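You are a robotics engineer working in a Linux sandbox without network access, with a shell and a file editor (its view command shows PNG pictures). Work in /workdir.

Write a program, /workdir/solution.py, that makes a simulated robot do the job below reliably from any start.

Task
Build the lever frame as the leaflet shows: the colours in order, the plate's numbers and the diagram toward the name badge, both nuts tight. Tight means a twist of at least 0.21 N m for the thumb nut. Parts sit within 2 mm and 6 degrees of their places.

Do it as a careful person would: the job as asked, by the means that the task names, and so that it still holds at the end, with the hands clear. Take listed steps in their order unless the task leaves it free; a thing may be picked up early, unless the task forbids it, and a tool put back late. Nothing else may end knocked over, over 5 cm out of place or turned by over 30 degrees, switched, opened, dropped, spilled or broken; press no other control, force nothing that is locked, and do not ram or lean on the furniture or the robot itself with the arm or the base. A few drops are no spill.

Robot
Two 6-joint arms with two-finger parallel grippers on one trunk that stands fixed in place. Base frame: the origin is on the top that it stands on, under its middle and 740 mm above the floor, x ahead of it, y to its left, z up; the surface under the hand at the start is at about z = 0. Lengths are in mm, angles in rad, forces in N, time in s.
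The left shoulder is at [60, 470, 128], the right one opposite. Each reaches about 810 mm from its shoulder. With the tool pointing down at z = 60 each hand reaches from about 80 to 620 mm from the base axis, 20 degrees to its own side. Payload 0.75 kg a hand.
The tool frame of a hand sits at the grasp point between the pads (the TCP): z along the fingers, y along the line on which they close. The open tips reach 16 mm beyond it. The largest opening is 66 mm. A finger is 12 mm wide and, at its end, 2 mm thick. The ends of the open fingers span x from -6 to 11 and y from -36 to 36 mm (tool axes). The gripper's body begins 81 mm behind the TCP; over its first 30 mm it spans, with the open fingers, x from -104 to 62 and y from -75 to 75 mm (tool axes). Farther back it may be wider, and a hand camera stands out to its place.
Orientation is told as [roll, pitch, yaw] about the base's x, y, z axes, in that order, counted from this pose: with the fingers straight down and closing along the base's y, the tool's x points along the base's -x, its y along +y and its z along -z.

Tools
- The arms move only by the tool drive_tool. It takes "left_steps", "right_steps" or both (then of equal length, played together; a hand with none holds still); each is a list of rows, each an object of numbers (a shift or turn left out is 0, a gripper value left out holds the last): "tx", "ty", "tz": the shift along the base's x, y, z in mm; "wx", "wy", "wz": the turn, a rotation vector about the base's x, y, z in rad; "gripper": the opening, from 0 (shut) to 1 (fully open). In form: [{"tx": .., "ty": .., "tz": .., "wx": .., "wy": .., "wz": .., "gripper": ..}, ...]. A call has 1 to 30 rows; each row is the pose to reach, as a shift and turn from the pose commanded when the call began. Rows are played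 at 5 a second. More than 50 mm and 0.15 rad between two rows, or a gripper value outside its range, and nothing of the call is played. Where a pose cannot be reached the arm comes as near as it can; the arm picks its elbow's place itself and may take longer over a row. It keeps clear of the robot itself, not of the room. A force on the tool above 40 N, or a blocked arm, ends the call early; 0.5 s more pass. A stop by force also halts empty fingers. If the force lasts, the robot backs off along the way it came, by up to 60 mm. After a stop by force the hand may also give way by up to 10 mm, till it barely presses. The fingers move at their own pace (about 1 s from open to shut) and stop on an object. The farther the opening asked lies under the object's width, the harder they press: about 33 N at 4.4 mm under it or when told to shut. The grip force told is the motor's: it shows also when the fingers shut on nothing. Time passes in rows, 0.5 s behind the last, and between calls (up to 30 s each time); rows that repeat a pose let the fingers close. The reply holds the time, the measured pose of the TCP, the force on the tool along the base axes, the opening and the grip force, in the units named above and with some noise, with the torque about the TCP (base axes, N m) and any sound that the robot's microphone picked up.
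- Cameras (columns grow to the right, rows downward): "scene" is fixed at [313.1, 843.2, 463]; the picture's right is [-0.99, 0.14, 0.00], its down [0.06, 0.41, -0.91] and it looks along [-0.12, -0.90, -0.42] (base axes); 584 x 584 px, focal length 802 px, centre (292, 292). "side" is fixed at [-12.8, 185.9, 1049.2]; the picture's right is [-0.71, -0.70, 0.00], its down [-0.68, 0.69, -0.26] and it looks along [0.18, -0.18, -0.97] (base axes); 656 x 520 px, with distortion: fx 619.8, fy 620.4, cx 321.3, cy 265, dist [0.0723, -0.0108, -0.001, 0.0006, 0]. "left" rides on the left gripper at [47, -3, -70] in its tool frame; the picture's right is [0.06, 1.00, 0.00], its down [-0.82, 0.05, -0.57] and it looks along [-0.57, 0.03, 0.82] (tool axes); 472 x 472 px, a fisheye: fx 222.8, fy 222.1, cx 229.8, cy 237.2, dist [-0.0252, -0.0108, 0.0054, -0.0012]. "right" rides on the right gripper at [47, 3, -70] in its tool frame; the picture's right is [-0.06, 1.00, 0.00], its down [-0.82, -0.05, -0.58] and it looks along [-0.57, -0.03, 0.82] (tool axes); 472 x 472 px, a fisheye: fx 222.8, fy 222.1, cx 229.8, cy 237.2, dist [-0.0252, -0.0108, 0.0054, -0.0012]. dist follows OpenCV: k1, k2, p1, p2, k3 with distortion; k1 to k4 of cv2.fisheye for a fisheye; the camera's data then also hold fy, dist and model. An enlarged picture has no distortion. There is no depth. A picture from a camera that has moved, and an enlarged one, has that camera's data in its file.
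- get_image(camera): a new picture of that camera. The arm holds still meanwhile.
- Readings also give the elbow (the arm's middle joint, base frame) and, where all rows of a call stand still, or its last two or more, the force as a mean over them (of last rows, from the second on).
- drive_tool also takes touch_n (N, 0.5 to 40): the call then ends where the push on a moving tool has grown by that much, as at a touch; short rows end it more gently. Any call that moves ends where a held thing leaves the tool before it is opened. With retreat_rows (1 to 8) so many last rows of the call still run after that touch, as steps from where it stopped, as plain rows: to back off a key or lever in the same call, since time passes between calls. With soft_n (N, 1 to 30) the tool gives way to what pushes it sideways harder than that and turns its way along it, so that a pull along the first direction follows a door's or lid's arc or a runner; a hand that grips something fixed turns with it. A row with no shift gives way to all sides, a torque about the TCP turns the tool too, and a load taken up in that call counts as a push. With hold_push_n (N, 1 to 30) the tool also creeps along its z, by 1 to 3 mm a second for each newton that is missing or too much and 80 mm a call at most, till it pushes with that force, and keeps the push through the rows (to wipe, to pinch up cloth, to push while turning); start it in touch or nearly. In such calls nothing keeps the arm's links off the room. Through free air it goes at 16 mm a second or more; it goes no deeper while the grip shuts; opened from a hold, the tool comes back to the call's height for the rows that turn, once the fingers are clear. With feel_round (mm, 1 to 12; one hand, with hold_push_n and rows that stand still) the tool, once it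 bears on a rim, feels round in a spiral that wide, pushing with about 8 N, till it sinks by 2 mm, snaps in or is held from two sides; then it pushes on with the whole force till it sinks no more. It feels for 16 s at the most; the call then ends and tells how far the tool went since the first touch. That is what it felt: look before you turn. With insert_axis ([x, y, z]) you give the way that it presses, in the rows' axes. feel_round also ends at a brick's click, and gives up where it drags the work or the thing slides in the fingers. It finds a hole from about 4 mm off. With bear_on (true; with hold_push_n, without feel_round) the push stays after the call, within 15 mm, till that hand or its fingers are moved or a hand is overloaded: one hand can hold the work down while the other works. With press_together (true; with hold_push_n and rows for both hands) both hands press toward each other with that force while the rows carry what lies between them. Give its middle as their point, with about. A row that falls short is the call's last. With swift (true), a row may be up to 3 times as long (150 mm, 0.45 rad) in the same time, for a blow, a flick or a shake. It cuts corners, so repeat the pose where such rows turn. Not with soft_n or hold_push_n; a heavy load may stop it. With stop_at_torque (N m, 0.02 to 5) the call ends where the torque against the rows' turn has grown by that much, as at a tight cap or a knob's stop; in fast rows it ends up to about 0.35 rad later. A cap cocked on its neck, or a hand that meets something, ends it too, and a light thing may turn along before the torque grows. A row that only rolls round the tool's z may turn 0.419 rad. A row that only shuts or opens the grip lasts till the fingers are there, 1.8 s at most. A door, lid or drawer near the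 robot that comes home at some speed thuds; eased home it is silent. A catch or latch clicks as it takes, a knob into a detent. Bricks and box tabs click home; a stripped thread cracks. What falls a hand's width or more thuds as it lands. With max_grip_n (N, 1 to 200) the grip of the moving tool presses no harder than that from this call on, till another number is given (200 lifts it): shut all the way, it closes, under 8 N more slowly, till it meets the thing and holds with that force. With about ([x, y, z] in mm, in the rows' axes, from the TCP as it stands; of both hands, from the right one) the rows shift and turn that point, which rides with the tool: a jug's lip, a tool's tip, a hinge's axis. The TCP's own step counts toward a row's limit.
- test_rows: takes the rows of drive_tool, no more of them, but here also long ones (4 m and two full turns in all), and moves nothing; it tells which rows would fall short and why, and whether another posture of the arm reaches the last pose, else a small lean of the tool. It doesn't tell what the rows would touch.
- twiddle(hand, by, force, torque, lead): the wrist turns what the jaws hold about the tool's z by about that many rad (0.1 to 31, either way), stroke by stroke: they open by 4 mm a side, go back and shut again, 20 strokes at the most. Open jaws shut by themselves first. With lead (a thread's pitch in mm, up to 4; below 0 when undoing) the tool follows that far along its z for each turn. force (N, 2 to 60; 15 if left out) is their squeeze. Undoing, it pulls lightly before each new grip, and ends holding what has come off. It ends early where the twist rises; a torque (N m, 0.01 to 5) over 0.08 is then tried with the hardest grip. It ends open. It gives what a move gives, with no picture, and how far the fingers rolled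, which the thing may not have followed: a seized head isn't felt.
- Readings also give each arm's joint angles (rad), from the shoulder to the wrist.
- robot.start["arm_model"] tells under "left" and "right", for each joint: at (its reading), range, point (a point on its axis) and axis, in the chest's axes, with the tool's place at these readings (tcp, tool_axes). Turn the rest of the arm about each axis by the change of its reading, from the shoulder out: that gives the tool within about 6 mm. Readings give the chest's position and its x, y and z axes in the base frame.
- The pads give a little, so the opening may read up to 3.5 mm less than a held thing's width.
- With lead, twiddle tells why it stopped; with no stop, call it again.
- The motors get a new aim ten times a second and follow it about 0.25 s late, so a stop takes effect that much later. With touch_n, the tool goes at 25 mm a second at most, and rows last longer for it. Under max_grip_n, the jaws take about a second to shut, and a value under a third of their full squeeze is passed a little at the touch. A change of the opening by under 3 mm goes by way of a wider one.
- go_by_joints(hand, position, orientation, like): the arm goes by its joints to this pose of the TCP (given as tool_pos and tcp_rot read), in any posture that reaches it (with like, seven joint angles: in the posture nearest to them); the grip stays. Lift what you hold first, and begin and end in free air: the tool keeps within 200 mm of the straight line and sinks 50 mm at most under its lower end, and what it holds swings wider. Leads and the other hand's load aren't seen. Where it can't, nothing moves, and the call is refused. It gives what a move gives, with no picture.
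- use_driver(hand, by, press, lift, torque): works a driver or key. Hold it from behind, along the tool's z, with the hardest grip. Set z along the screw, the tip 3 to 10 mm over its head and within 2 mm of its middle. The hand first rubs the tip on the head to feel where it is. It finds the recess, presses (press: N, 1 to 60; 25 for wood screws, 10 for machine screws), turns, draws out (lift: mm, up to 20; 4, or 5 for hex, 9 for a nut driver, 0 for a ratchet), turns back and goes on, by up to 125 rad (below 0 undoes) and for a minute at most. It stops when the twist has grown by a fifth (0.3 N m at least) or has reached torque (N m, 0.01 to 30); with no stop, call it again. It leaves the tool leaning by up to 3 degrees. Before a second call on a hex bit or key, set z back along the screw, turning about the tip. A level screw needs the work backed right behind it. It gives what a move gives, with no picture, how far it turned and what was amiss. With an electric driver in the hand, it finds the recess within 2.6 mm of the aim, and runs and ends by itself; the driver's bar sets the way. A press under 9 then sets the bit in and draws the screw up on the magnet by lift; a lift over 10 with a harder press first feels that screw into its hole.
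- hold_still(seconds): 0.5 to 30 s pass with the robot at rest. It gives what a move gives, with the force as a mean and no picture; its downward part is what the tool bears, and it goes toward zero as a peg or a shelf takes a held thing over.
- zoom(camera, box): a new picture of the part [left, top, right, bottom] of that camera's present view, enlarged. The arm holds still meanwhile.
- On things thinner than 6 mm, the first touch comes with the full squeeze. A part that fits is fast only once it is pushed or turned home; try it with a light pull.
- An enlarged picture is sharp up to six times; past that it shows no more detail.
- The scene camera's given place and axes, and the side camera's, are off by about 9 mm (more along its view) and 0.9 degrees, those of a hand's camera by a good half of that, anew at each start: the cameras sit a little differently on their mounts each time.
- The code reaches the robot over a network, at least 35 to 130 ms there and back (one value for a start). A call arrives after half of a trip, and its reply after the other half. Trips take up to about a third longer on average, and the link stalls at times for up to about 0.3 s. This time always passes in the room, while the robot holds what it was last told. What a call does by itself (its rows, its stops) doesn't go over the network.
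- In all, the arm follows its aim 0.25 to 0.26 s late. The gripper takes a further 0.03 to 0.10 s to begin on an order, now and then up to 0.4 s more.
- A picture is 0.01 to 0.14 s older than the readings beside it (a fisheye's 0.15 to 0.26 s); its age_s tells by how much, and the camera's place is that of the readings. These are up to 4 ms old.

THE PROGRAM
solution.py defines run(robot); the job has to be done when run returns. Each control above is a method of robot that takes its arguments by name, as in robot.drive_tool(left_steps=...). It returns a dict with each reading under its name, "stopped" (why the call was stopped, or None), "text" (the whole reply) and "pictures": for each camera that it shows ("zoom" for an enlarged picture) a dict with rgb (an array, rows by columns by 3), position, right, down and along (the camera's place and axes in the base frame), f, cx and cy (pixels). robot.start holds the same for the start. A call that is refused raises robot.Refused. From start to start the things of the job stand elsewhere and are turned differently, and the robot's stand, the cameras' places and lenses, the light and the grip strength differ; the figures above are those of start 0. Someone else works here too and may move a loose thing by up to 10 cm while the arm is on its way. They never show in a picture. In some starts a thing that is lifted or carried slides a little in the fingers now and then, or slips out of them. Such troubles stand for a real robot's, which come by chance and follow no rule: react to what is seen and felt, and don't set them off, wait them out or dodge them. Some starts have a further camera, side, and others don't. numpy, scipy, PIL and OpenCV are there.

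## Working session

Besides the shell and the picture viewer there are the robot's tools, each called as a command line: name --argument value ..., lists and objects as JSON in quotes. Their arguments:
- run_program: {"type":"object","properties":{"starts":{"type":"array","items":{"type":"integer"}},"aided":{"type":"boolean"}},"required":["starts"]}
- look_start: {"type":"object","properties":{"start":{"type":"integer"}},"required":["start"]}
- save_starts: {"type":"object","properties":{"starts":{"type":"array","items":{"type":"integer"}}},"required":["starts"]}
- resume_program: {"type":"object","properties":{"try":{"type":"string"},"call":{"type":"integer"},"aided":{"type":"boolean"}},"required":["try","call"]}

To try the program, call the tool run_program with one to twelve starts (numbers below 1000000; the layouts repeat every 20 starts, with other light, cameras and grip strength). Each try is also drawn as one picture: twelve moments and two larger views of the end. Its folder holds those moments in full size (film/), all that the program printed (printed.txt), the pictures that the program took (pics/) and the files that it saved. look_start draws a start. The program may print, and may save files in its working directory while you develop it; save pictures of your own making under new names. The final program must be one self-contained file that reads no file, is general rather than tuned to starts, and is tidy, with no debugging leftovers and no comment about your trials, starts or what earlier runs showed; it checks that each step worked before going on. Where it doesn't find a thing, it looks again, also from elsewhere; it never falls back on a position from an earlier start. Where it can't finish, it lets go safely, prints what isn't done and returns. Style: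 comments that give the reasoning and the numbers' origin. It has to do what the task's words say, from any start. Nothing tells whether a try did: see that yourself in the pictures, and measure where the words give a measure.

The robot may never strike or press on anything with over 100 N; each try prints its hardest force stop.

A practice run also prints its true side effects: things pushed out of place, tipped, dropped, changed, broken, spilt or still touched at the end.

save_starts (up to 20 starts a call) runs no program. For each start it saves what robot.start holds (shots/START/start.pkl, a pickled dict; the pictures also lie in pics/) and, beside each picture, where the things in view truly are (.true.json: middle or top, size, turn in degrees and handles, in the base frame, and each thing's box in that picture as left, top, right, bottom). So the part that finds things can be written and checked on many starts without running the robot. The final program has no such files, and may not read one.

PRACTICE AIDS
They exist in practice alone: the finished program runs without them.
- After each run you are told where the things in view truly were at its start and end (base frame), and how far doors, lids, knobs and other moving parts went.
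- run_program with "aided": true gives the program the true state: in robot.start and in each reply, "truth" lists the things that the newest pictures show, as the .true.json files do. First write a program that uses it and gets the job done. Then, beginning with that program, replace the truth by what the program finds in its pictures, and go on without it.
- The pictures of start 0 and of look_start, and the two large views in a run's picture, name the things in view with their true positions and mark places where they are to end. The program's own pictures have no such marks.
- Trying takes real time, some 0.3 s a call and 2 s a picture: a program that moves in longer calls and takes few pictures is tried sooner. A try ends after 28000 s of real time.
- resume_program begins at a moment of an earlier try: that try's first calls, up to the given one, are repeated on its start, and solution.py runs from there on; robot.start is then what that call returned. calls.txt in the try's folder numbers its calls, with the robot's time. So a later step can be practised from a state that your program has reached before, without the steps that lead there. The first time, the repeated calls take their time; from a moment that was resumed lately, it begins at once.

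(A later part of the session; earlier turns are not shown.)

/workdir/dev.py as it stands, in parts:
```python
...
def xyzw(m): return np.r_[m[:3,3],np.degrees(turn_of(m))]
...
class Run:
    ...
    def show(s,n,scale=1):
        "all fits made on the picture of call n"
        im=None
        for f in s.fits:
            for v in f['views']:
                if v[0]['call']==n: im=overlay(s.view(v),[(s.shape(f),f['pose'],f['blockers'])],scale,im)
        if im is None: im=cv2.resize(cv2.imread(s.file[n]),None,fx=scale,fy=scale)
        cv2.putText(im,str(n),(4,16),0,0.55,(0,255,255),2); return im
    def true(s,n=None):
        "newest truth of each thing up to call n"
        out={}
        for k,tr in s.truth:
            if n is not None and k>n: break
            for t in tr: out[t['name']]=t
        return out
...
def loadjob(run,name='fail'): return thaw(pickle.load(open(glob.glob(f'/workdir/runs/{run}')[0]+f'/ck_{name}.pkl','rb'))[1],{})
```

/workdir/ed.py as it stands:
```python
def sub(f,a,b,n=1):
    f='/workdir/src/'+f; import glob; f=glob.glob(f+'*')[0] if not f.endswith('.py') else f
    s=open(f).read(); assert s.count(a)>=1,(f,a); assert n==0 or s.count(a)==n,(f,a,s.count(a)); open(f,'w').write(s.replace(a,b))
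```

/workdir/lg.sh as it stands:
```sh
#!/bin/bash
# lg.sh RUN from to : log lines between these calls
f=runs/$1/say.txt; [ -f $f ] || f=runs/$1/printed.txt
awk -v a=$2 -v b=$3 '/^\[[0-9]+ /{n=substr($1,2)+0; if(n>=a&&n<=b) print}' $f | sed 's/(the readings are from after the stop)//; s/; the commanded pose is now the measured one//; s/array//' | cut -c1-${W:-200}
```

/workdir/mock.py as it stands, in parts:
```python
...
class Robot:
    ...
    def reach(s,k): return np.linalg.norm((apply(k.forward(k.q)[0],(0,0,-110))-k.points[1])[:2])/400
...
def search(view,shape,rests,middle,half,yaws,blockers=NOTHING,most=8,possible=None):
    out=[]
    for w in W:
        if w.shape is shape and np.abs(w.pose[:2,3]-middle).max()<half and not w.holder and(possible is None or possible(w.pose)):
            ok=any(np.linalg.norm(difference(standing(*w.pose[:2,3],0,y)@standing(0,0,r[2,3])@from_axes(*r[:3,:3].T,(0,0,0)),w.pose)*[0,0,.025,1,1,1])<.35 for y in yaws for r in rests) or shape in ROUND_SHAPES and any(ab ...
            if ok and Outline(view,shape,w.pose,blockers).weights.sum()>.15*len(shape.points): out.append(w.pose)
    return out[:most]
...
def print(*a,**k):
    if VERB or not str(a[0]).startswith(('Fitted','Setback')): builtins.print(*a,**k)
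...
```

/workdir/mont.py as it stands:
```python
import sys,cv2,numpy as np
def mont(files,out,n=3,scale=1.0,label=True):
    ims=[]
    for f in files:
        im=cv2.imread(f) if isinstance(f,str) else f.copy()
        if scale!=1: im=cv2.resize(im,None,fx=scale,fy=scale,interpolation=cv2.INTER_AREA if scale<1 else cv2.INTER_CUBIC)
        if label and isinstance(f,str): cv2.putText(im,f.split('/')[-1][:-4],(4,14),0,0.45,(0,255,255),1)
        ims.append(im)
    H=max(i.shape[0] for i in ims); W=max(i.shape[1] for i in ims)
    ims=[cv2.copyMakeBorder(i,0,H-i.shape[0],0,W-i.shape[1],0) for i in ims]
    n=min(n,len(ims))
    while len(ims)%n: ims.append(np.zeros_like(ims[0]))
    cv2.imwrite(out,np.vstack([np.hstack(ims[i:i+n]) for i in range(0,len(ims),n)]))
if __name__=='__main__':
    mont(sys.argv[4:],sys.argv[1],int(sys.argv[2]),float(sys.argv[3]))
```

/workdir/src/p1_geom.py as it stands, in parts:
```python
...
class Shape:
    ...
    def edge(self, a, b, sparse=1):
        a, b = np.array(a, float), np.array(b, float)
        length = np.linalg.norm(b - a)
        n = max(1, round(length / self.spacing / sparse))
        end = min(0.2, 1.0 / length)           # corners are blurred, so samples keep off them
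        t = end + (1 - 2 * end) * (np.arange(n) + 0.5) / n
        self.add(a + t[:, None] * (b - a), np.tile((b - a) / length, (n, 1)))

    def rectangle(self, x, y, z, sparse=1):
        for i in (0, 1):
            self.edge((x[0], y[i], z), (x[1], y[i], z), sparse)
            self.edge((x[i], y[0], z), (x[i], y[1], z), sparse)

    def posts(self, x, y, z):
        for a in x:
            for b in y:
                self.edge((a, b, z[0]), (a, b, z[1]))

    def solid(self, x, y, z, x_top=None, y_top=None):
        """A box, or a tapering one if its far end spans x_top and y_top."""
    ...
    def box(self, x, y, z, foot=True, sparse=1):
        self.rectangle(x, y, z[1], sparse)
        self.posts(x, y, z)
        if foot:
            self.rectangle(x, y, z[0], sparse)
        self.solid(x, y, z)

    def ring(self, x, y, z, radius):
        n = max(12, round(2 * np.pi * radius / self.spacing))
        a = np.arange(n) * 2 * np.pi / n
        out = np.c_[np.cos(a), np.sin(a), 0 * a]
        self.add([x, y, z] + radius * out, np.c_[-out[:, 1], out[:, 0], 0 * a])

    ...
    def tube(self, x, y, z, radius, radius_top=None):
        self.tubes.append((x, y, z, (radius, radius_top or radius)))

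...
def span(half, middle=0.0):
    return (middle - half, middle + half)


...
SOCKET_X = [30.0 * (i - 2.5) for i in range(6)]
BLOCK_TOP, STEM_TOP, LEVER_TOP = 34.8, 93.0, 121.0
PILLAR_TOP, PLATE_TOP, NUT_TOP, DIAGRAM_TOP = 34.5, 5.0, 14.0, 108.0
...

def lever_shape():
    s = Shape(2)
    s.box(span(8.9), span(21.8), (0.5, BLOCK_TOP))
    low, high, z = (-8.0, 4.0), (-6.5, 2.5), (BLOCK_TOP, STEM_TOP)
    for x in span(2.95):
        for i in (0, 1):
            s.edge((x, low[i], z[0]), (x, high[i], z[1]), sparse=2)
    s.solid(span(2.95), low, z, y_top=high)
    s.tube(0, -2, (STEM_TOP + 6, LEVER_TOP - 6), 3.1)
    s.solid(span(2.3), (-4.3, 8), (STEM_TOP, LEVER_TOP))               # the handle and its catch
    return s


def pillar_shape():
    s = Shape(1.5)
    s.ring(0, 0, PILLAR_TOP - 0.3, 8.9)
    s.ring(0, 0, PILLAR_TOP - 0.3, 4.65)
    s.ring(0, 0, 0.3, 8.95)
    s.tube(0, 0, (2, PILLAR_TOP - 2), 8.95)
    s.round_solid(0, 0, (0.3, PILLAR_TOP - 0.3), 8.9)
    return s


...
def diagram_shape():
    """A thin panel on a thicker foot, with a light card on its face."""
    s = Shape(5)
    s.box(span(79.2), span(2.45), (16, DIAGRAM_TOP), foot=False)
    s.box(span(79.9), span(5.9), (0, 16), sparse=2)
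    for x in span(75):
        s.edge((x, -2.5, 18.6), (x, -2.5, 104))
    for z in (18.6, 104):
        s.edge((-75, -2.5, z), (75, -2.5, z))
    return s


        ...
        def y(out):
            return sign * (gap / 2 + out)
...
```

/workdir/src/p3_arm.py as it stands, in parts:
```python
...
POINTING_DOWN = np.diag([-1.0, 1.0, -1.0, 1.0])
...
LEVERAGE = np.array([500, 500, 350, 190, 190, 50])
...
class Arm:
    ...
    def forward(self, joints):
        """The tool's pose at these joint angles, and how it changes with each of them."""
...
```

```bash
cd /workdir && cat > ta.py <<'E'
from dev import *
r=Run('029_start40')
print([(k,t['centre'],t['size'],t['yaw']) for k,t in r.true(322).items() if 'lever' not in k or 'base' in k])
ks=[k for k in sorted(r.file) if 300<k<345]; print(ks)
mont([r.show(k) for k in (321,333,334,342)]+[cv2.resize(cv2.imread(f),(472,472)) for f in sorted(glob.glob(r.dir+'/film/*'))[-2:]],'v/a.png',3)
E
python3 ta.py
```

```text
Traceback (most recent call last):
  File "/workdir/ta.py", line 3, in <module>
    print([(k,t['centre'],t['size'],t['yaw']) for k,t in r.true(322).items() if 'lever' not in k or 'base' in k])
                          ~^^^^^^^^
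KeyError: 'size'
```

View /workdir/v/a.png

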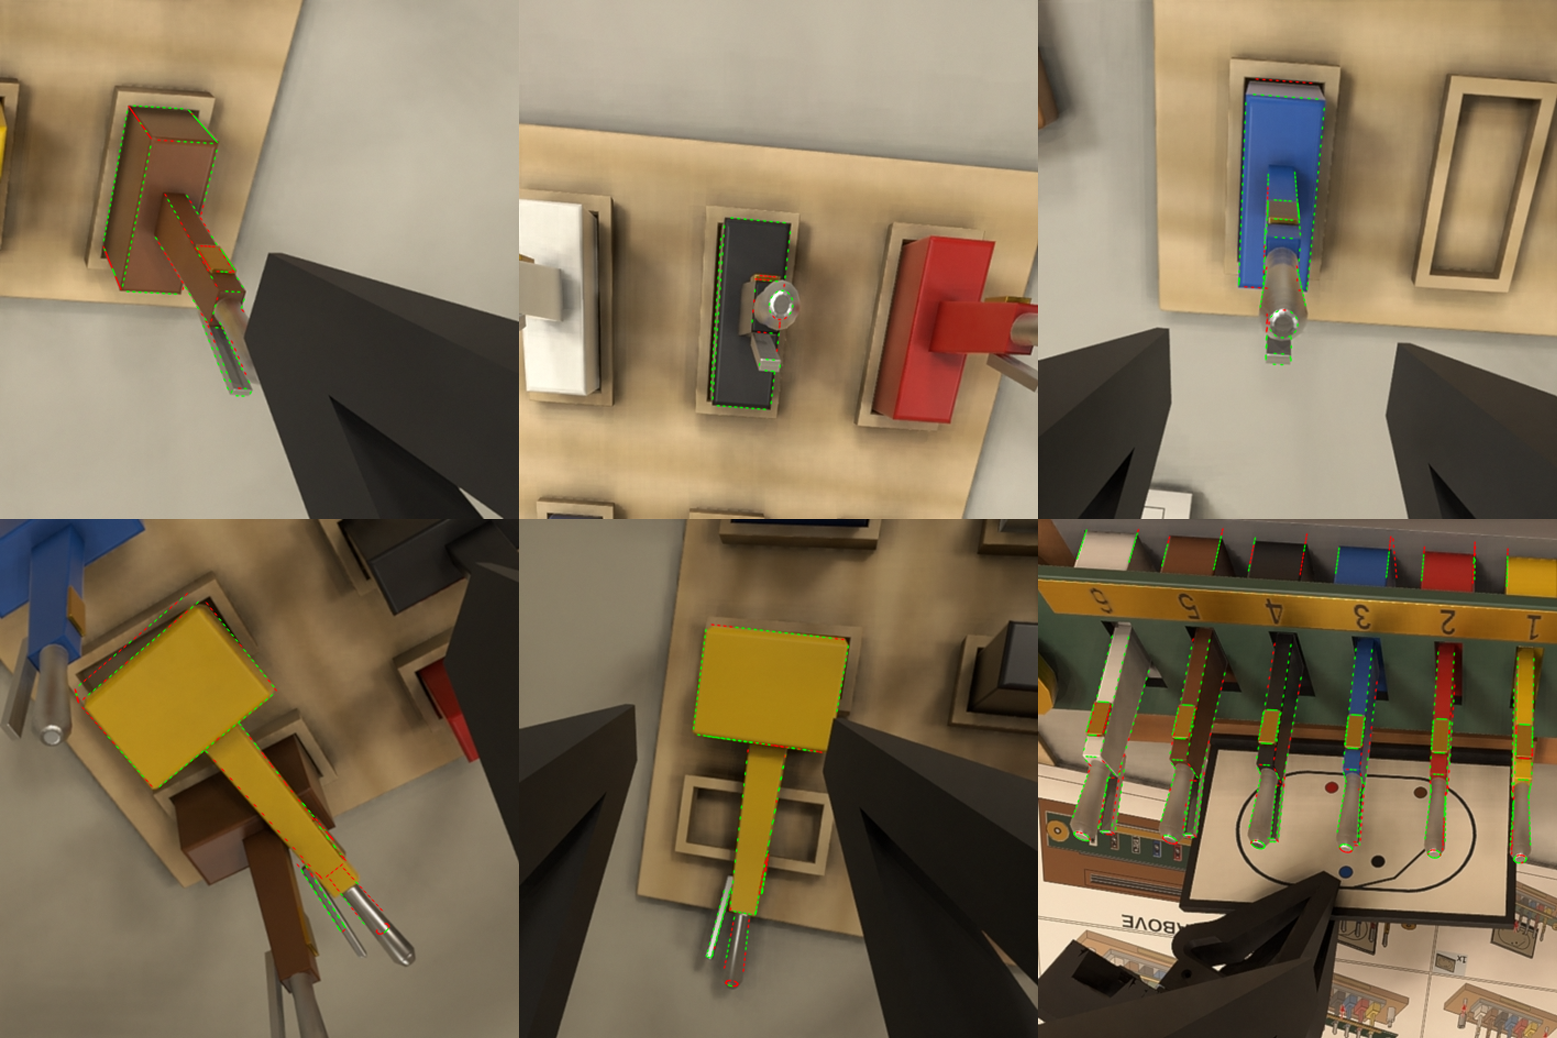

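```bash
cd /workdir && sed -i "s/t\['size'\],//" ta.py && python3 ta.py
```

```text
Traceback (most recent call last):
  File "/workdir/ta.py", line 3, in <module>
    print([(k,t['centre'],t['yaw']) for k,t in r.true(322).items() if 'lever' not in k or 'base' in k])
                          ~^^^^^^^
KeyError: 'yaw'
```

```bash
cd /workdir && sed -i "s/t\['yaw'\]/t.get('yaw')/" ta.py && python3 ta.py
```

```text
[('lever frame base', [268.0, 33.0, 36.0], -85.0), ('slotted plate', [250.0, 31.0, 55.0], -85.0), ('spacer pillar', [262.0, -90.0, 35.0], 6.0), ('track diagram', [375.0, -285.0, 60.0], -90.0), ('thumb nut', [208.0, -390.0, 13.0], 90.0), ('fittings board', [290.0, -285.0, 10.0], -90.0), ('green t-shirt', [265.0, 694.0, 34.0], None)]
[302, 303, 307, 321, 333, 334, 341, 342]
```

View /workdir/v/a.png

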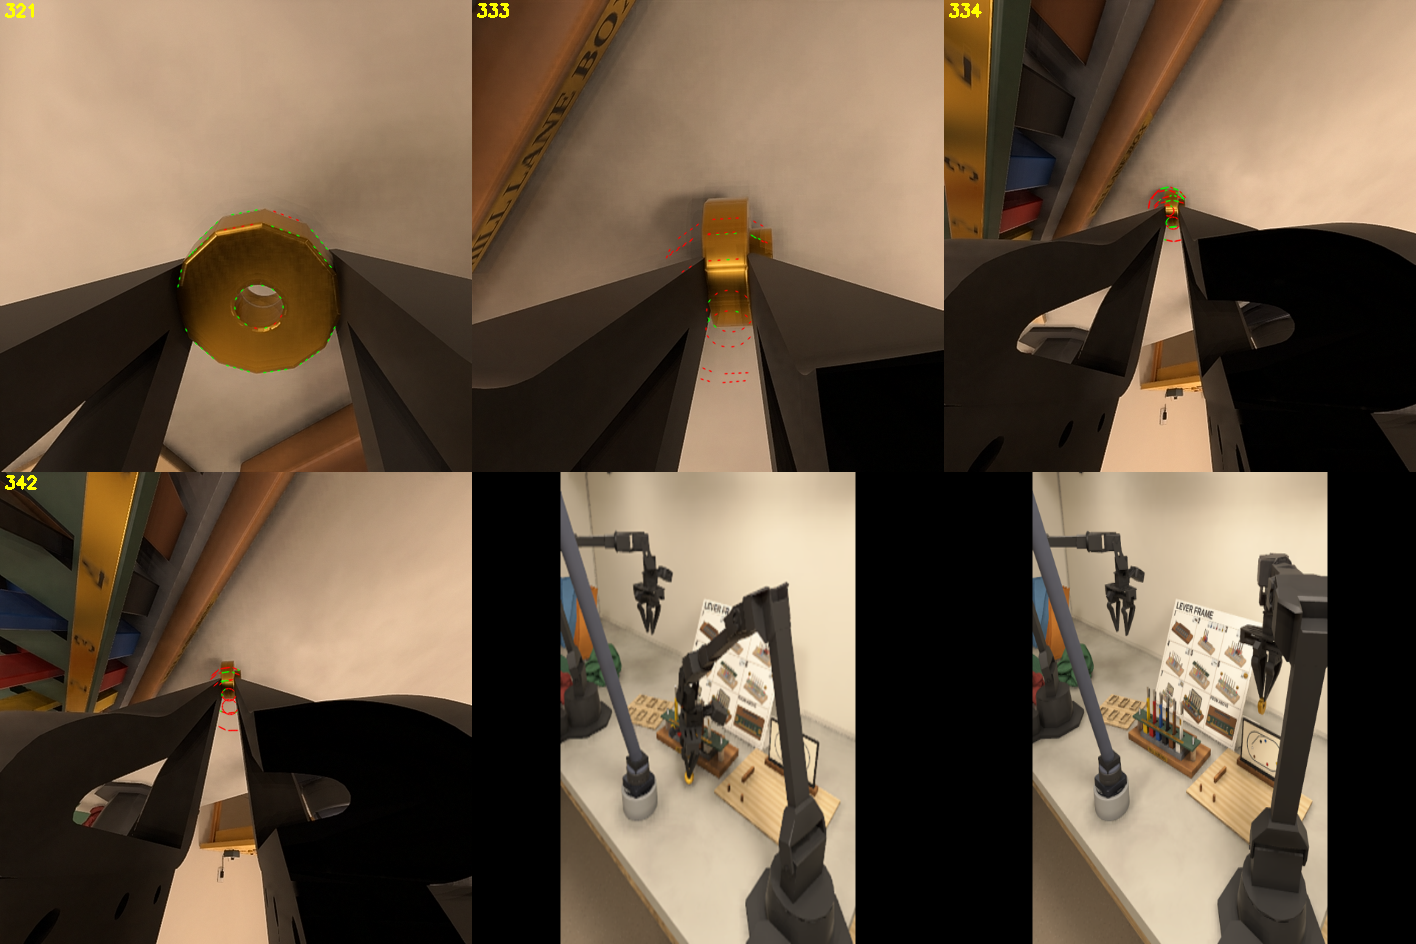

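```bash
cd /workdir && python3 - <<'E'
from ed import sub
s=open('src/p1_geom.py').read()
a=s.index('def lever_shape():'); b=s.index('def pillar_shape():')
s=s[:a]+'''def lever_shape():
    """Block, stem and round handle; a brass tag on the front and the catch behind tell its way round."""
    s = Shape(2)
    s.box(span(8.9), span(21.85), (0.5, BLOCK_TOP))
    for x, low, high, z in ((2.98, (-8.3, 4.15), (-6.7, 2.3), (BLOCK_TOP, STEM_TOP)),
                            (2.04, (3.2, 5.1), (6.5, 8.4), (84, 111.6))):
        for side, i in itertools.product(span(x), (0, 1)):
            s.edge((side, low[i], z[0]), (side, high[i], z[1]), sparse=1.7)
        s.rectangle(span(x), high, z[1])
        s.solid(span(x), low, z, y_top=high)
    s.front(span(2.9), -7.8, (70.1, 84.6))
    s.tube(0, -2.07, (95, 116), 2.63, 3.5)
    s.ring(0, -2.07, LEVER_TOP - 0.2, 2.1)
    s.solid(span(2.3), span(2.3, -2.07), (STEM_TOP, LEVER_TOP - 0.2))
    return s


'''+s[b:]
open('src/p1_geom.py','w').write(s)
sub('p1','''    def posts(self, x, y, z):''','''    def front(self, x, y, z):
        """An upright rectangle that faces along y."""
        self.posts(x, [y], z)
        for height in z:
            self.edge((x[0], y, height), (x[1], y, height))

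    def posts(self, x, y, z):''')
sub('p1','''    for x in span(75):
        s.edge((x, -2.5, 18.6), (x, -2.5, 104))
    for z in (18.6, 104):
        s.edge((-75, -2.5, z), (75, -2.5, z))
''','''    s.front(span(75), -2.5, (18.6, 104))
''')
sub('p1','BLOCK_TOP, STEM_TOP, LEVER_TOP = 34.8, 93.0, 121.0','BLOCK_TOP, STEM_TOP, LEVER_TOP = 34.4, 92.5, 121.0')
E
./lg.sh 029_start36 338 357 | cut -c1-140; cat > ta.py <<'E'
from dev import *
r=Run('029_start36')
ks=[k for k in sorted(r.file) if 338<k<357]; print(ks)
mont([r.show(k) for k in ks][-6:],'v/a.png',3)
import re,collections
for st in (33,35,37,38,41,42):
    r=Run(f'029_start{st}'); print(st,[(n,re.search('out of reach.*',o['text'])[0][40:130]) for n,_,_,o in r.replies if 'out of reach' in o['text'] and _!='test_rows'][:4])
E
python3 ta.py
```

```text
[338 496s] TROUBLE the left arm: stopped in row 1 (left hand): the held thing left the tool ('thought', ([166., 15., 37., -0., -0., -81.]), 
[346 509s]  spot nut 1 0.85 87 -> 0.8 0.77 77 [119. 28. -8. 3. 2. 22.]
[347 509s]  spot nut 1 0.76 78 -> 0.62 0.51 59 [119. 28. -1. 2. 1. 22.]
[348 509s]  spot nut 1 0.62 57 -> 0.42 0.31 39 [124. 28. 37. 0. -2. -5.]
[349 509s]  spot nut 1 0.61 26 -> 0.3 0.17 24 [11. 23. 22. 4. 19. 9.]
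[350 509s]  spot nut 1 0.59 19 -> 0.31 0.2 22 [ 9. -28. 24. -7. 14. -1.]
[350 509s] FOUND nut [119.5 28. -8.3 0. 0. 22.2]
[352 514s] check nut 0.7 [ 0.8 -1.5 2.4 -0. -0. 0. ]
[357 520s] TROUBLE the left arm: stopped in row 2 (left hand): the force on the tool passed its limit at 40 N  ('thought', ([122., 27., -8.,
[345, 346, 347, 348, 349, 350, 352]
33 []
35 []
37 [(326, 'rm can: row 1 (row 1: joint 6 at its end (1 is at the shoulder); short by 8.0 mm and 0.035')]
38 []
41 []
42 []
```

View /workdir/v/a.png

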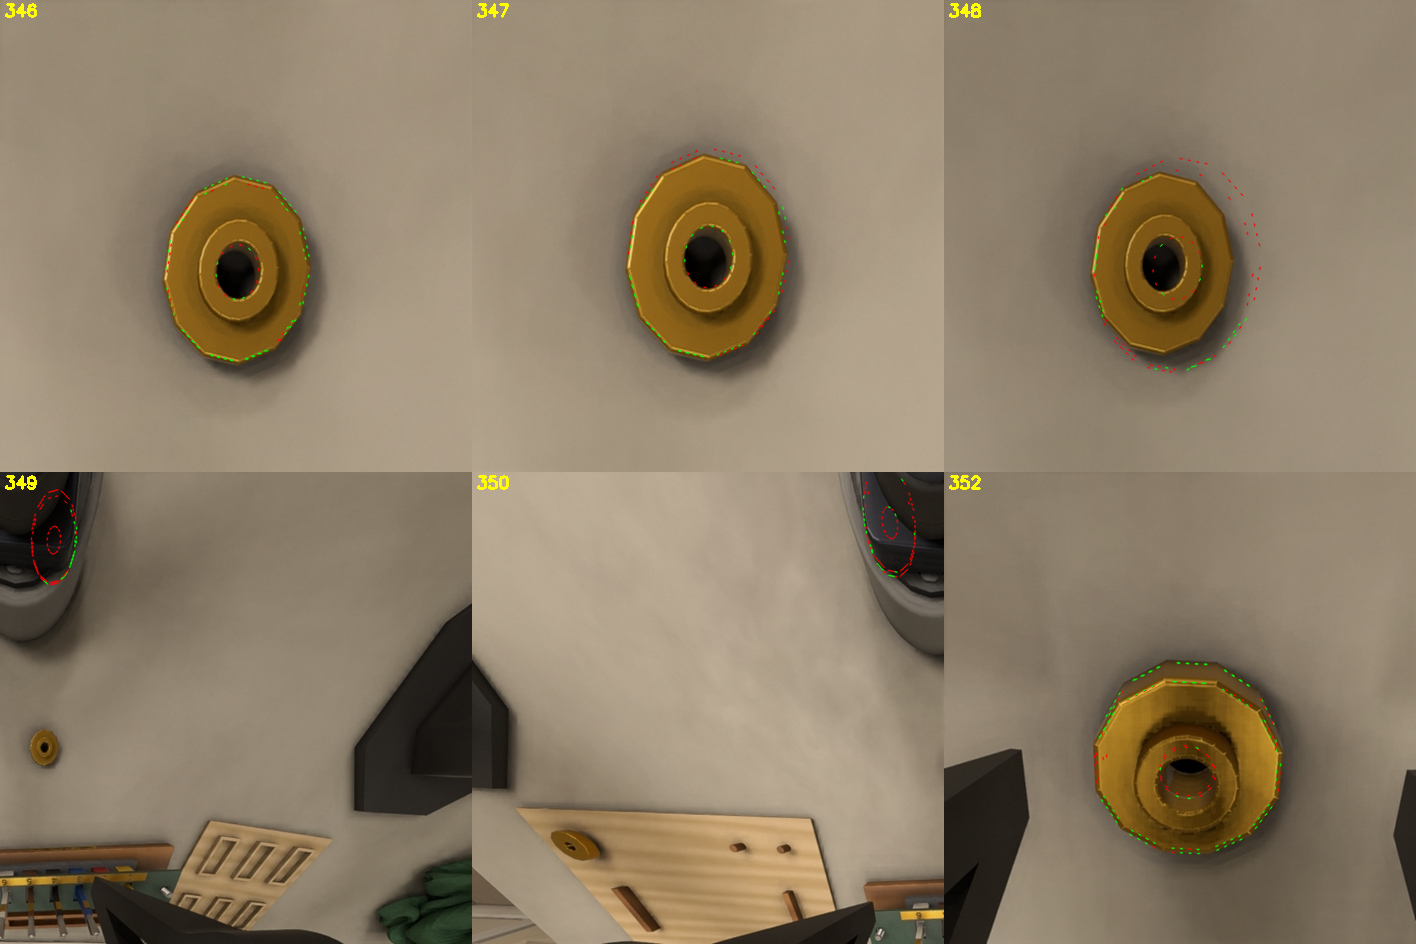

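```bash
cd /workdir && ./lg.sh 029_start37 315 340 | cut -c1-140; ./lg.sh 029_start41 545 625 | cut -c1-140; python3 - <<'E'
from dev import *
r=Run('029_start37')
for n,name,k,out in r.replies:
    if 323<=n<=329: print(n,name,[np.array(out.get(s+'_joint angles',0)) for s in('left','right')],np.array(out.get('left_tool_pos')),np.array(out.get('left_tcp_rot')), out['text'][:0])
for m in r.moves:
    if 323<=m['n']<=329: print(m['n'],m['side'],m['goal'],m['aim'],m['off'],m['k'])
print(loadjob('029_start37','plate').left.offsets)
E
```

```text
[315 452s] check nut 0.86 [ 0.4 1.5 0.2 -0. 0.1 -0.2]
[319 458s] gap 27.0 [ 0.9 1.2 -0.4 -0. -0.3 -0.7]
[323 464s] sight nut 0.85 [ 0.4 -0.1 0. -0.6 -0.5 9.2] 27.0
[332 485s] check nut 0.87 [ 2.2 -2. 0.8 -0.1 -0.1 0.7]
[335 489s] gap 26.8 [-0.2 -0.3 -0.8 -0. -0.2 -0.1]
[340 497s] sight nut 0.69 [ 1. -0. -0.8 -0.3 1.1 8.1] 26.8
[549 946s] over [ 0.4 0.2 74.7 -0.2 -0.7 -6.8]
[551 949s] sight nut 0.84 [ 0. 0. 0.1 0.3 -0.2 0. ] 26.9
[551 949s] ON [-0.6 1.2 71.4 -0. -0.6 -7. ] -0.4
[554 952s] sight nut 0.76 [ 0. 0. -0.1 0.1 0.3 -0.1] 26.9
[555 952s]  base 0.83 86 [-0.1 0.3 0. 0. 0. 0. ]
[558 956s] over [-0.4 -0.1 74.4 0.1 -0.2 -7.4]
[560 959s] sight nut 0.82 [-0. 0. 0.1 0.2 -0.2 0.2] 26.9
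[560 959s] ON [-1.6 1.5 71.3 -0. -0.3 -6.8] -0.7
[563 962s] sight nut 0.8 [ 0. -0. -0.2 -0. 0.2 -0.2] 26.9
[564 962s]  base 0.83 89 [-0. 0.1 -0.1 -0. 0.1 -0.1]
[567 966s] over [ 0.1 0.3 74.8 0.3 0.1 -6.9]
[569 969s] sight nut 0.82 [-0. 0. 0.2 0. -0.2 0.1] 26.9
[569 969s] ON [-1.2 1.5 71.5 -0.4 -0.4 -6.9] -0.4
[572 972s] sight nut 0.79 [ 0. -0. -0.1 -0.1 0.2 -0.2] 26.9
[573 972s]  base 0.83 87 [-0.3 0.2 -0.2 0. -0.1 0.1]
[576 976s] over [-0.1 -0.4 75.6 0. 0. -7.2]
[578 979s] sight nut 0.81 [-0. 0. 0.1 0.1 -0.2 0.2] 26.9
[578 979s] ON [-1.8 1.2 71.5 -0.3 -0.6 -6.9] -0.4
[581 982s] sight nut 0.82 [ 0.1 0.1 -0.5 0.5 1. -0.5] 26.9
[582 982s]  base 0.73 106 [ 1.1 -2.1 -0.2 0. -0. -0.5]
[586 987s] over [ 0.3 -0.2 76.1 -0.3 -0.4 -7.5]
[588 990s] sight nut 0.83 [-0. 0.1 0.2 0.3 -0.2 0.4] 26.9
[588 990s] ON [-2.1 0.8 71.7 -0.1 -0.3 -7.1] -0.2
[591 993s] sight nut 0.8 [ 0. 0. -0.1 -0. 0.2 -0.3] 26.9
[592 993s]  base 0.84 91 [ 0.1 0.3 0.3 -0. 0. -0.1]
[593 995s] over [-0.5 -0.1 74.4 0.2 0.4 -6.9]
[595 998s] sight nut 0.85 [-0. -0. 0.2 -0.1 -0.2 0.4] 26.9
[595 998s] ON [-2. 1.5 71.3 -0.7 -0.7 -7. ] -0.5
[597 1000s] TROUBLE the nut does not slip on ('thought', ([297., -70., 81., -0., -0., 95.]), 'true', [([252.0, 171.0, 64.0], -75.0, 0), ([30
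[604 1010s] sight nut 0.79 [ 0. -0. -0.2 -0.1 0.2 -0.4] 26.9
[605 1010s]  base 0.84 88 [-0. 0.1 -0. -0. -0. 0. ]
[607 1013s] over [-0.2 0.3 74.2 -0.1 0.1 -7.2]
[609 1016s] sight nut 0.85 [-0. 0. 0.2 -0.1 -0.2 0.3] 26.9
[609 1016s] ON [-1.2 1.2 71.6 -0.3 -0.5 -6.8] -0.2
[612 1019s] sight nut 0.77 [ 0. -0. -0.2 -0.1 0.1 -0.2] 26.9
[613 1019s]  base 0.83 88 [ 0. -0.1 -0.1 0. -0. 0. ]
[617 1024s] over [ 0.2 -0. 74.9 -0. -0. -6.6]
[619 1026s] sight nut 0.83 [-0.1 0. 0.2 0. -0.1 0.1] 26.9
[619 1026s] ON [-1.6 1.3 71.6 -0.3 -0.5 -6.8] -0.2
[622 1029s] sight nut 0.79 [ 0.1 -0. -0.2 -0.1 0.1 -0.1] 26.9
[623 1029s]  base 0.81 86 [-0.4 -0. 0.2 0. 0. -0.1]
324 drive_tool [array([ 0.62, -0.26,  0.  ,  1.84, -0.04,  1.54,  0.59]), array([ 1.36,  0.6 ,  0.  ,  1.39, -0.03,  1.14,  3.06])] [295.4 311.  229.1] [ 0.03 -0.04 -0.03] 
325 drive_tool [array([ 0.62, -0.26,  0.  ,  1.84, -0.04,  1.54,  0.59]), array([ 1.37,  0.6 ,  0.  ,  1.38, -0.03,  1.15,  3.06])] [295.4 311.  229.1] [ 0.03 -0.04 -0.03] 
326 drive_tool [array([ 0.62, -0.26,  0.  ,  1.84, -0.04,  1.54,  0.59]), array([ 1.37,  0.6 ,  0.  ,  1.38, -0.03,  1.15,  3.06])] [295.4 311.  229.1] [ 0.03 -0.04 -0.03] 
327 drive_tool [array([ 0.62, -0.26,  0.  ,  1.84, -0.04,  1.54,  0.59]), array([ 1.37,  0.61,  0.  ,  1.38, -0.03,  1.14,  3.06])] [295.4 311.  229.1] [ 0.03 -0.04 -0.03] 
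328 drive_tool [array([ 0.62, -0.26,  0.  ,  1.84, -0.04,  1.54,  0.59]), array([ 1.37,  0.61,  0.  ,  1.38, -0.03,  1.15,  3.06])] [295.4 311.  229.1] [ 0.03 -0.04 -0.03] 
329 drive_tool [array([ 0.62, -0.26,  0.  ,  1.84, -0.04,  1.54,  0.59]), array([ 1.37,  0.58,  0.  ,  1.32, -0.03,  1.25,  3.05])] [295.4 311.  229.1] [ 0.03 -0.04 -0.03] 
324 right [ 1.37  0.6   1.39 -0.03  1.15  3.08] [ 1.37  0.59  1.41 -0.03  1.11  3.08] [ 4.23 -1.49 -0.77 -0.   -0.    0.01] {'pace': 12}
325 right [ 1.37  0.6   1.39 -0.03  1.14  3.06] [ 1.38  0.59  1.4  -0.03  1.11  3.07] [ 0.58  0.56 -1.03 -0.    0.   -0.  ] {'pace': 10}
326 right [ 1.37  0.6   1.39 -0.03  1.15  3.08] [ 1.38  0.56  1.41 -0.03  1.11  3.09] [ 0.35  0.54 -1.35 -0.    0.    0.02] {'pace': 10}
327 right [ 1.37  0.61  1.4  -0.03  1.13  3.08] [ 1.38  0.6   1.42 -0.03  1.09  3.1 ] [ 0.27  1.15  1.96 -0.    0.    0.02] {'touching': True, 'pace': 2}
329 right [ 1.37  0.56  1.34 -0.03  1.24  3.06] [ 1.38  0.53  1.35 -0.02  1.21  3.08] [-0.4   0.59 -5.69 -0.02  0.01  0.01] {'pace': 12}
[-0.02 -0.    0.    0.04 -0.    0.02]
```

```bash
cd /workdir && cat > ta.py <<'E'
from dev import *
rows=[]
for st in (32,33,35,36,37,38,39,40,41,42,44):
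    r=Run(f'029_start{st}'); prev={}
    job=loadjob(f'029_start{st}','lever')
    for m in r.moves:
        p=prev.get(m['side']); prev[m['side']]=m
        if p is None or not m['k'].get('touching') or p['k'].get('touching') or m['k'].get('pace')!=1.5: continue
        d=m['tool'][:3,3]-p['tool'][:3,3]; arm=job.left if m['side']=='left' else job.right
        g0,g1=(arm.forward(x['goal']+arm.offsets)[0] for x in (p,m)); dg=g1[:3,3]-g0[:3,3]
        if np.linalg.norm(dg[:2])>0.5: continue
        rows.append((st,m['n'],m['side'],d,dg[2],(m['joints']-p['joints'])*1000,(m['goal']-p['goal'])*1000,p['heading'],m['heading'],(p['goal']-p['joints'])*1000,(p['aim']-p['joints'])*1000,(m['aim']-m['joints'])*1000))
print(len(rows))
free=[x for x in rows if abs(x[3][2]-x[4])<4]
print('free',len(free),'drift rms',np.sqrt(np.mean([x[3][:2]**2 for x in free],0)))
for j in range(6):
    a=np.array([(x[5][j]-x[6][j],x[8][j],x[9][j],x[10][j],x[6][j],x[7][j],x[11][j]) for x in free])
    print('joint',j,'planned',a[:,4].mean().round(1),a[:,4].std().round(1),'excess sd',a[:,0].std().round(2),'mm',(a[:,0].std()*LEVERAGE[j]/1000).round(2),'corr w heading',np.corrcoef(a[:,0],a[:,1])[0,1].round(2),'w missed',np.corrcoef(a[:,0],a[:,2])[0,1].round(2),np.polyfit(a[:,2],a[:,0],1).round(2),'w aim-q',np.corrcoef(a[:,0],a[:,3])[0,1].round(2),'aim-q after',a[:,6].mean().round(1),a[:,6].std().round(1))
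for x in [x for x in rows if x[0] in (41,44) and x[2]=='right'][:16]: print(x[0],x[1],x[3],x[5].round(1),x[6].round(1),x[9].round(1),x[8])
E
python3 ta.py 2>&1 | grep -v Warn
```

```text
  c /= stddev[:, None]
  c /= stddev[None, :]
83
free 55 drift rms [0.81 1.07]
joint 0 planned 0.2 1.6 excess sd 1.97 mm 0.99 corr w heading 0.35 w missed 0.29 [ 0.79 -0.19] w aim-q -0.02 aim-q after 3.0 5.5
joint 1 planned 9.3 6.1 excess sd 4.19 mm 2.1 corr w heading -0.19 w missed 0.75 [ 1.19 -1.65] w aim-q 0.18 aim-q after -3.2 13.4
joint 2 planned 24.8 8.5 excess sd 6.82 mm 2.39 corr w heading nan w missed 0.61 [1.26 0.65] w aim-q 0.17 aim-q after 21.6 8.6
joint 3 planned -0.2 3.0 excess sd 2.72 mm 0.52 corr w heading -0.14 w missed 0.38 [0.72 0.46] w aim-q 0.03 aim-q after -5.6 6.4
joint 4 planned -34.6 5.8 excess sd 5.96 mm 1.13 corr w heading nan w missed 0.65 [1.28 1.84] w aim-q 0.13 aim-q after -29.4 7.0
joint 5 planned 0.2 5.1 excess sd 4.64 mm 0.23 corr w heading -0.35 w missed 0.45 [ 0.9 -0. ] w aim-q -0.02 aim-q after 8.8 7.5
41 293 [ 0.    0.52 -6.54] [  0.5   1.6  19.9   0.2 -29.3   0.5] [  1.9  10.6  19.5  -4.1 -28.1   1.9] [ 0.4 -0.6  0.8  1.  -0.2 -1.3] [ 1.  1.  1. -1. -1.  1.]
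41 325 [  0.61   0.83 -12.9 ] [ -0.6   1.5  40.5   0.6 -42.8  -0.7] [ -0.   -7.8  54.6  -0.3 -52.4  -1.6] [-0.1 11.  -6.1  1.   3.1 -0.5] [-1. -1.  1.  1. -1. -1.]
41 337 [  0.     0.23 -10.22] [  0.3   6.   24.   -0.4 -32.9   2.3] [ -0.4   4.4  30.3   1.2 -39.1   0.7] [ 0.3 -0.3 -0.5 -0.6  1.7  0. ] [ 1.  1.  1. -1. -1.  1.]
41 550 [ 0.23  0.5  -3.47] [ 2.6  7.3  0.1 -6.  -4.2  8.3] [  2.9  18.2   7.2  -6.7 -15.    7.1] [-1.   0.8 -0.8  0.1  1.3  1.5] [ 1.  1.  1. -1. -1.  1.]
41 559 [-0.58  0.   -3.2 ] [  3.2   0.9   9.7  -5.3 -12.3  -2.1] [  1.6  11.9  17.8  -3.9 -28.    3.6] [ 0.6  0.5 -1.9  0.5  1.7 -5. ] [ 1.  1.  1. -1. -1. -1.]
41 568 [-0.08 -0.09 -3.35] [  2.   -4.   18.3  -4.8 -24.5   5.8] [  1.4   8.5  25.2  -3.4 -37.5   5.5] [-0.7 -0.1 -1.5  0.1  1.6 -0.3] [ 1.  1.  1. -1. -1.  1.]
41 577 [ 0.   -0.48 -4.16] [  0.2  -5.4  23.3  -1.8 -29.9   0.2] [ -0.5   7.   26.5   0.8 -38.7  -2. ] [ 1.2  2.8 -2.3 -1.1  3.5  2.3] [-1.  1.  1.  1. -1. -1.]
41 587 [ 0.41 -1.19 -4.78] [ -0.4   4.1  10.   -4.1 -10.9  -1. ] [ -0.9  15.5  16.9   1.7 -28.   -0.5] [ 1.2  1.8 -2.7 -2.8  5.2 -2. ] [-1.  1.  1.  1. -1.  1.]
41 594 [-0.2  -0.48 -3.11] [  0.3 -12.3  31.2  -1.4 -40.    8.9] [ -0.1  11.2  20.2  -0.3 -31.5   0.8] [ 0.4 -5.1  6.2  0.6 -8.9  6.5] [-1.  1.  1.  1. -1. -1.]
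41 608 [ 0.38  0.22 -3.04] [ -2.5   0.7   9.4   5.  -15.6  -5.8] [ -1.9  11.4  20.5   3.9 -31.9  -5.3] [ 0.4  0.6 -4.2 -1.5  3.8  5.2] [-1.  1.  1.  1. -1. -1.]
41 618 [-0.11 -0.38 -3.55] [ -0.4  -3.3  17.9   0.3 -23.    6. ] [ -0.3   9.9  19.1   0.2 -29.6   7.7] [-0.2  1.1  1.2 -0.1 -1.   2.5] [-1.  1.  1. -1. -1.  1.]
41 631 [-1.58  1.42 -5.26] [  3.9  -0.4  19.2   1.  -29.5  -0.8] [  0.7  12.3  20.9  -1.8 -32.5  -3.6] [ 0.9 -0.6  1.7  0.  -2.8 -0.7] [ 1.  1.  1. -1. -1. -1.]
41 639 [-0.53 -0.67 -3.27] [ -1.8  -7.1  23.2   5.2 -27.9   0.3] [ -2.6   7.2  24.9   6.1 -37.1  -6.6] [ 0.4  0.3  0.4 -0.8  1.3  2.3] [-1.  1.  1.  1. -1. -1.]
41 651 [  0.7    1.04 -10.94] [  0.4  10.3  21.9  -0.9 -39.9  -0.2] [  1.1  11.1  21.9  -2.5 -33.9   1.7] [-0.3  1.7  0.6 -1.  -1.2  0.8] [ 1.  1.  1. -1. -1. -1.]
44 250 [ -1.02   0.18 -11.7 ] [  2.5  13.4  20.8  -0.5 -30.3  -1. ] [  0.6   9.8  23.9  -1.  -35.5   2.7] [-0.7  3.5 -3.2 -0.1  4.5  0.4] [ 1.  1.  1. -1. -1. -1.]
44 283 [ 0.42 -0.36 -9.23] [ -2.4   6.3  20.9   3.4 -22.4  -0.4] [ -1.4   7.   28.4   3.8 -31.8  -1. ] [-0.5  1.2 -4.1 -0.1  3.6  1. ] [-1.  1.  1.  1. -1.  1.]
```

```bash
cd /workdir && cat > ta.py <<'E'
from dev import *
r=Run('029_start41')
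ev=[(m['n'],'move',m['tool'],m['k']) for m in r.moves if 552<=m['n']<=572 or 645<=m['n']<=654]+[(l['n'],'look',l['tool'],'') for l in r.looks if 552<=l['n']<=572 or 645<=l['n']<=654]
F={n:o.get('right_ft_force') for n,_,_,o in r.replies}
for n,w,t,k in sorted(ev,key=lambda e:e[0]): print(n,w,xyzw(t@POINTING_DOWN),k,F.get(n),[(x['centre'],x['tilt']) for kk,tr in r.truth if kk==n for x in tr if 'nut' in x['name'] and x['centre'][1]<0 or 'base' in x['name']])
mont([r.show(k) for k in (554,560,563,569)],'v/a.png',4)
E
python3 ta.py; ./lg.sh 029_start41 625 660 | cut -c1-100
```

```text
552 move [299.57 -62.07  96.92  -0.79  -0.84 102.55] {'touching': True, 'pace': 5} [0.9, 0.3, -2.8] [([297.0, 57.0, 36.0], 0), ([305.0, -67.0, 85.0], 1)]
553 move [296.69 -50.33 107.48  -1.08  -0.45 102.65] {'pace': 10} [-2.7, -4.0, -0.6] [([297.0, 57.0, 36.0], 0), ([303.0, -55.0, 95.0], 1)]
554 look [295.84 -51.82 107.59  -1.13  -0.43 102.64]  None [([297.0, 57.0, 36.0], 0), ([303.0, -55.0, 95.0], 1)]
555 look [295.84 -51.81 107.6   -1.13  -0.44 102.64]  None [([297.0, 57.0, 36.0], 0), ([303.0, -55.0, 95.0], 1)]
556 move [298.68 -62.77  93.74  -0.9   -0.57 102.67] {'pace': 5} [2.6, 5.4, -0.4] [([297.0, 57.0, 36.0], 0), ([305.0, -67.0, 81.0], 1)]
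557 move [299.67 -61.27  95.48  -0.65  -1.38 102.78] {'pace': 10} [1.4, 1.1, -1.8] [([297.0, 57.0, 36.0], 0), ([306.0, -66.0, 83.0], 2)]
558 move [299.76 -63.26  93.6   -0.73  -1.06 102.38] {'pace': 10} [1.3, 3.4, -0.4] [([297.0, 57.0, 36.0], 0), ([306.0, -68.0, 81.0], 1)]
559 move [299.19 -63.26  90.4   -1.03  -1.23 102.78] {'touching': True, 'pace': 1.5} [-3.1, -4.1, 16.2] [([297.0, 57.0, 36.0], 0), ([305.0, -68.0, 78.0], 2)]
560 look [298.28 -64.78  90.35  -1.04  -1.2  102.8 ]  None [([297.0, 57.0, 36.0], 0), ([305.0, -68.0, 78.0], 2)]
561 move [298.99 -62.08  97.42  -1.01  -0.9  102.89] {'touching': True, 'pace': 5} [-0.5, 0.6, -2.7] [([297.0, 57.0, 36.0], 0), ([305.0, -67.0, 85.0], 1)]
562 move [296.09 -51.04 111.06  -1.11  -0.78 102.75] {'pace': 10} [-2.1, -4.1, -0.8] [([297.0, 57.0, 36.0], 0), ([302.0, -56.0, 99.0], 1)]
563 look [295.41 -52.61 110.81  -1.14  -0.72 102.8 ]  None [([297.0, 57.0, 36.0], 0), ([302.0, -56.0, 99.0], 1)]
564 look [295.41 -52.5  110.82  -1.14  -0.73 102.8 ]  None [([297.0, 57.0, 36.0], 0), ([302.0, -56.0, 99.0], 1)]
565 move [299.17 -63.96  92.76  -0.96  -0.34 102.74] {'pace': 5} [2.4, 4.7, -0.5] [([297.0, 57.0, 36.0], 0), ([305.0, -69.0, 80.0], 1)]
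566 move [300.57 -60.97  96.58  -0.7   -1.34 102.77] {'pace': 10} [-0.2, -0.6, -2.0] [([297.0, 57.0, 36.0], 0), ([307.0, -65.0, 84.0], 2)]
567 move [299.27 -62.86  93.82  -0.78  -0.83 102.79] {'pace': 10} [2.8, 4.0, -1.6] [([297.0, 57.0, 36.0], 0), ([305.0, -68.0, 81.0], 1)]
568 move [299.18 -62.95  90.47  -0.97  -1.55 102.66] {'touching': True, 'pace': 1.5} [-2.4, -2.6, 16.5] [([297.0, 57.0, 36.0], 0), ([305.0, -68.0, 78.0], 2)]
569 look [298.2  -64.52  90.38  -1.1   -1.54 102.63]  None [([297.0, 57.0, 36.0], 0), ([305.0, -68.0, 78.0], 2)]
570 move [299.19 -63.48  97.22  -1.11  -1.   102.55] {'touching': True, 'pace': 5} [-0.2, -0.5, -2.2] [([297.0, 57.0, 36.0], 0), ([305.0, -68.0, 85.0], 1)]
571 move [296.69 -50.74 109.08  -1.17  -0.55 102.53] {'pace': 10} [-1.6, -2.9, -1.1] [([297.0, 57.0, 36.0], 0), ([303.0, -55.0, 97.0], 1)]
572 look [295.81 -51.87 109.1   -1.26  -0.59 102.56]  None [([297.0, 57.0, 36.0], 0), ([303.0, -55.0, 97.0], 1)]
645 move [296.12 -66.1   94.     1.77  -2.42 102.16] {'pace': 5} [2.0, 4.5, -1.4] [([295.0, 56.0, 36.0], 0), ([302.0, -70.0, 82.0], 1)]
646 move [297.41 -65.3   95.18   1.93  -2.73 101.98] {'pace': 10} [-1.9, -2.9, -1.1] [([295.0, 56.0, 36.0], 0), ([303.0, -69.0, 83.0], 1)]
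647 move [297.72 -63.5   95.37   1.94  -2.92 101.97] {'pace': 10} [-2.1, -4.2, -0.5] [([295.0, 56.0, 36.0], 0), ([303.0, -68.0, 83.0], 1)]
648 move [296.82 -64.7   91.62   1.8   -2.19 102.  ] {'pace': 10} [-0.6, -1.6, 0.1] [([295.0, 56.0, 36.0], 0), ([303.0, -69.0, 80.0], 1)]
649 move [297.71 -63.2   96.17   2.03  -2.82 102.09] {'pace': 10} [-0.2, 0.1, -2.8] [([295.0, 56.0, 36.0], 0), ([303.0, -67.0, 84.0], 1)]
650 move [297.01 -64.3   95.79   2.06  -2.58 102.1 ] {'pace': 10} [3.1, 4.0, -0.7] [([295.0, 56.0, 36.0], 0), ([303.0, -69.0, 84.0], 1)]
651 move [297.7  -63.27  84.85   2.06  -3.1  102.09] {'touching': True, 'pace': 1.5} [1.5, 1.9, 0.6] [([295.0, 56.0, 36.0], 0), ([303.0, -67.0, 73.0], 2)]
652 look [296.8  -64.78  85.18   1.98  -3.12 102.05]  None [([295.0, 56.0, 36.0], 0), ([303.0, -67.0, 73.0], 2)]
654 look [297.14 -65.93  83.32   1.66  -2.93 102.06]  None [([295.0, 56.0, 36.0], 0), ([303.0, -67.0, 72.0], 0)]
[630 1038s] over [-0.4 -0.2 75.9 0.1 -0. -7.6]
[632 1040s] sight nut 0.85 [-0.5 -0.1 0.7 -0.8 2. 0.1] 26.9
[632 1040s] ON [-0.3 1.9 71.3 -0.9 1.6 -7.2] -0.3
[635 1043s] sight nut 0.79 [ 0. -0.1 -0.1 -0.4 0.1 -0.5] 26.9
[636 1043s]  base 0.84 88 [ 0.2 0. 0. -0. 0.1 0.1]
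[638 1046s] over [ 0.3 -0.3 74.7 -0.1 0.3 -7.5]
[640 1049s] sight nut 0.83 [-0. 0. 0.1 -0. -0.2 -0. ] 26.9
[640 1049s] ON [-1.4 1.5 71.5 -0.4 -0.6 -7.7] -0.3
[643 1052s] sight nut 0.78 [ 0. -0. -0.2 -0.1 0.3 -0.2] 26.9
[644 1052s]  base 0.83 89 [ 0.2 0.2 0. -0. -0.1 0. ]
[650 1059s] over [ 0.2 0.3 76.3 0.2 -0.1 -7.6]
[652 1062s] sight nut 0.86 [ 0.1 0. 0.2 0.1 -0.3 0.3] 26.9
[652 1062s] ON [-0. 0.4 65.9 -0.2 -0.7 -7.3] -5.9
[655 1063s]  base 0.87 69 [-0.1 0.1 -1.1 -0.1 0.3 0.2]
[655 1063s] CONFIRM nut 0.85 [ 0.2 1.1 1.4 0.2 0.5 -7.8] 1.5
[660 1072s]  s 0.02 29.1 [-1. 0.8 -0.1 0.4 -0.3 -0.6]
```

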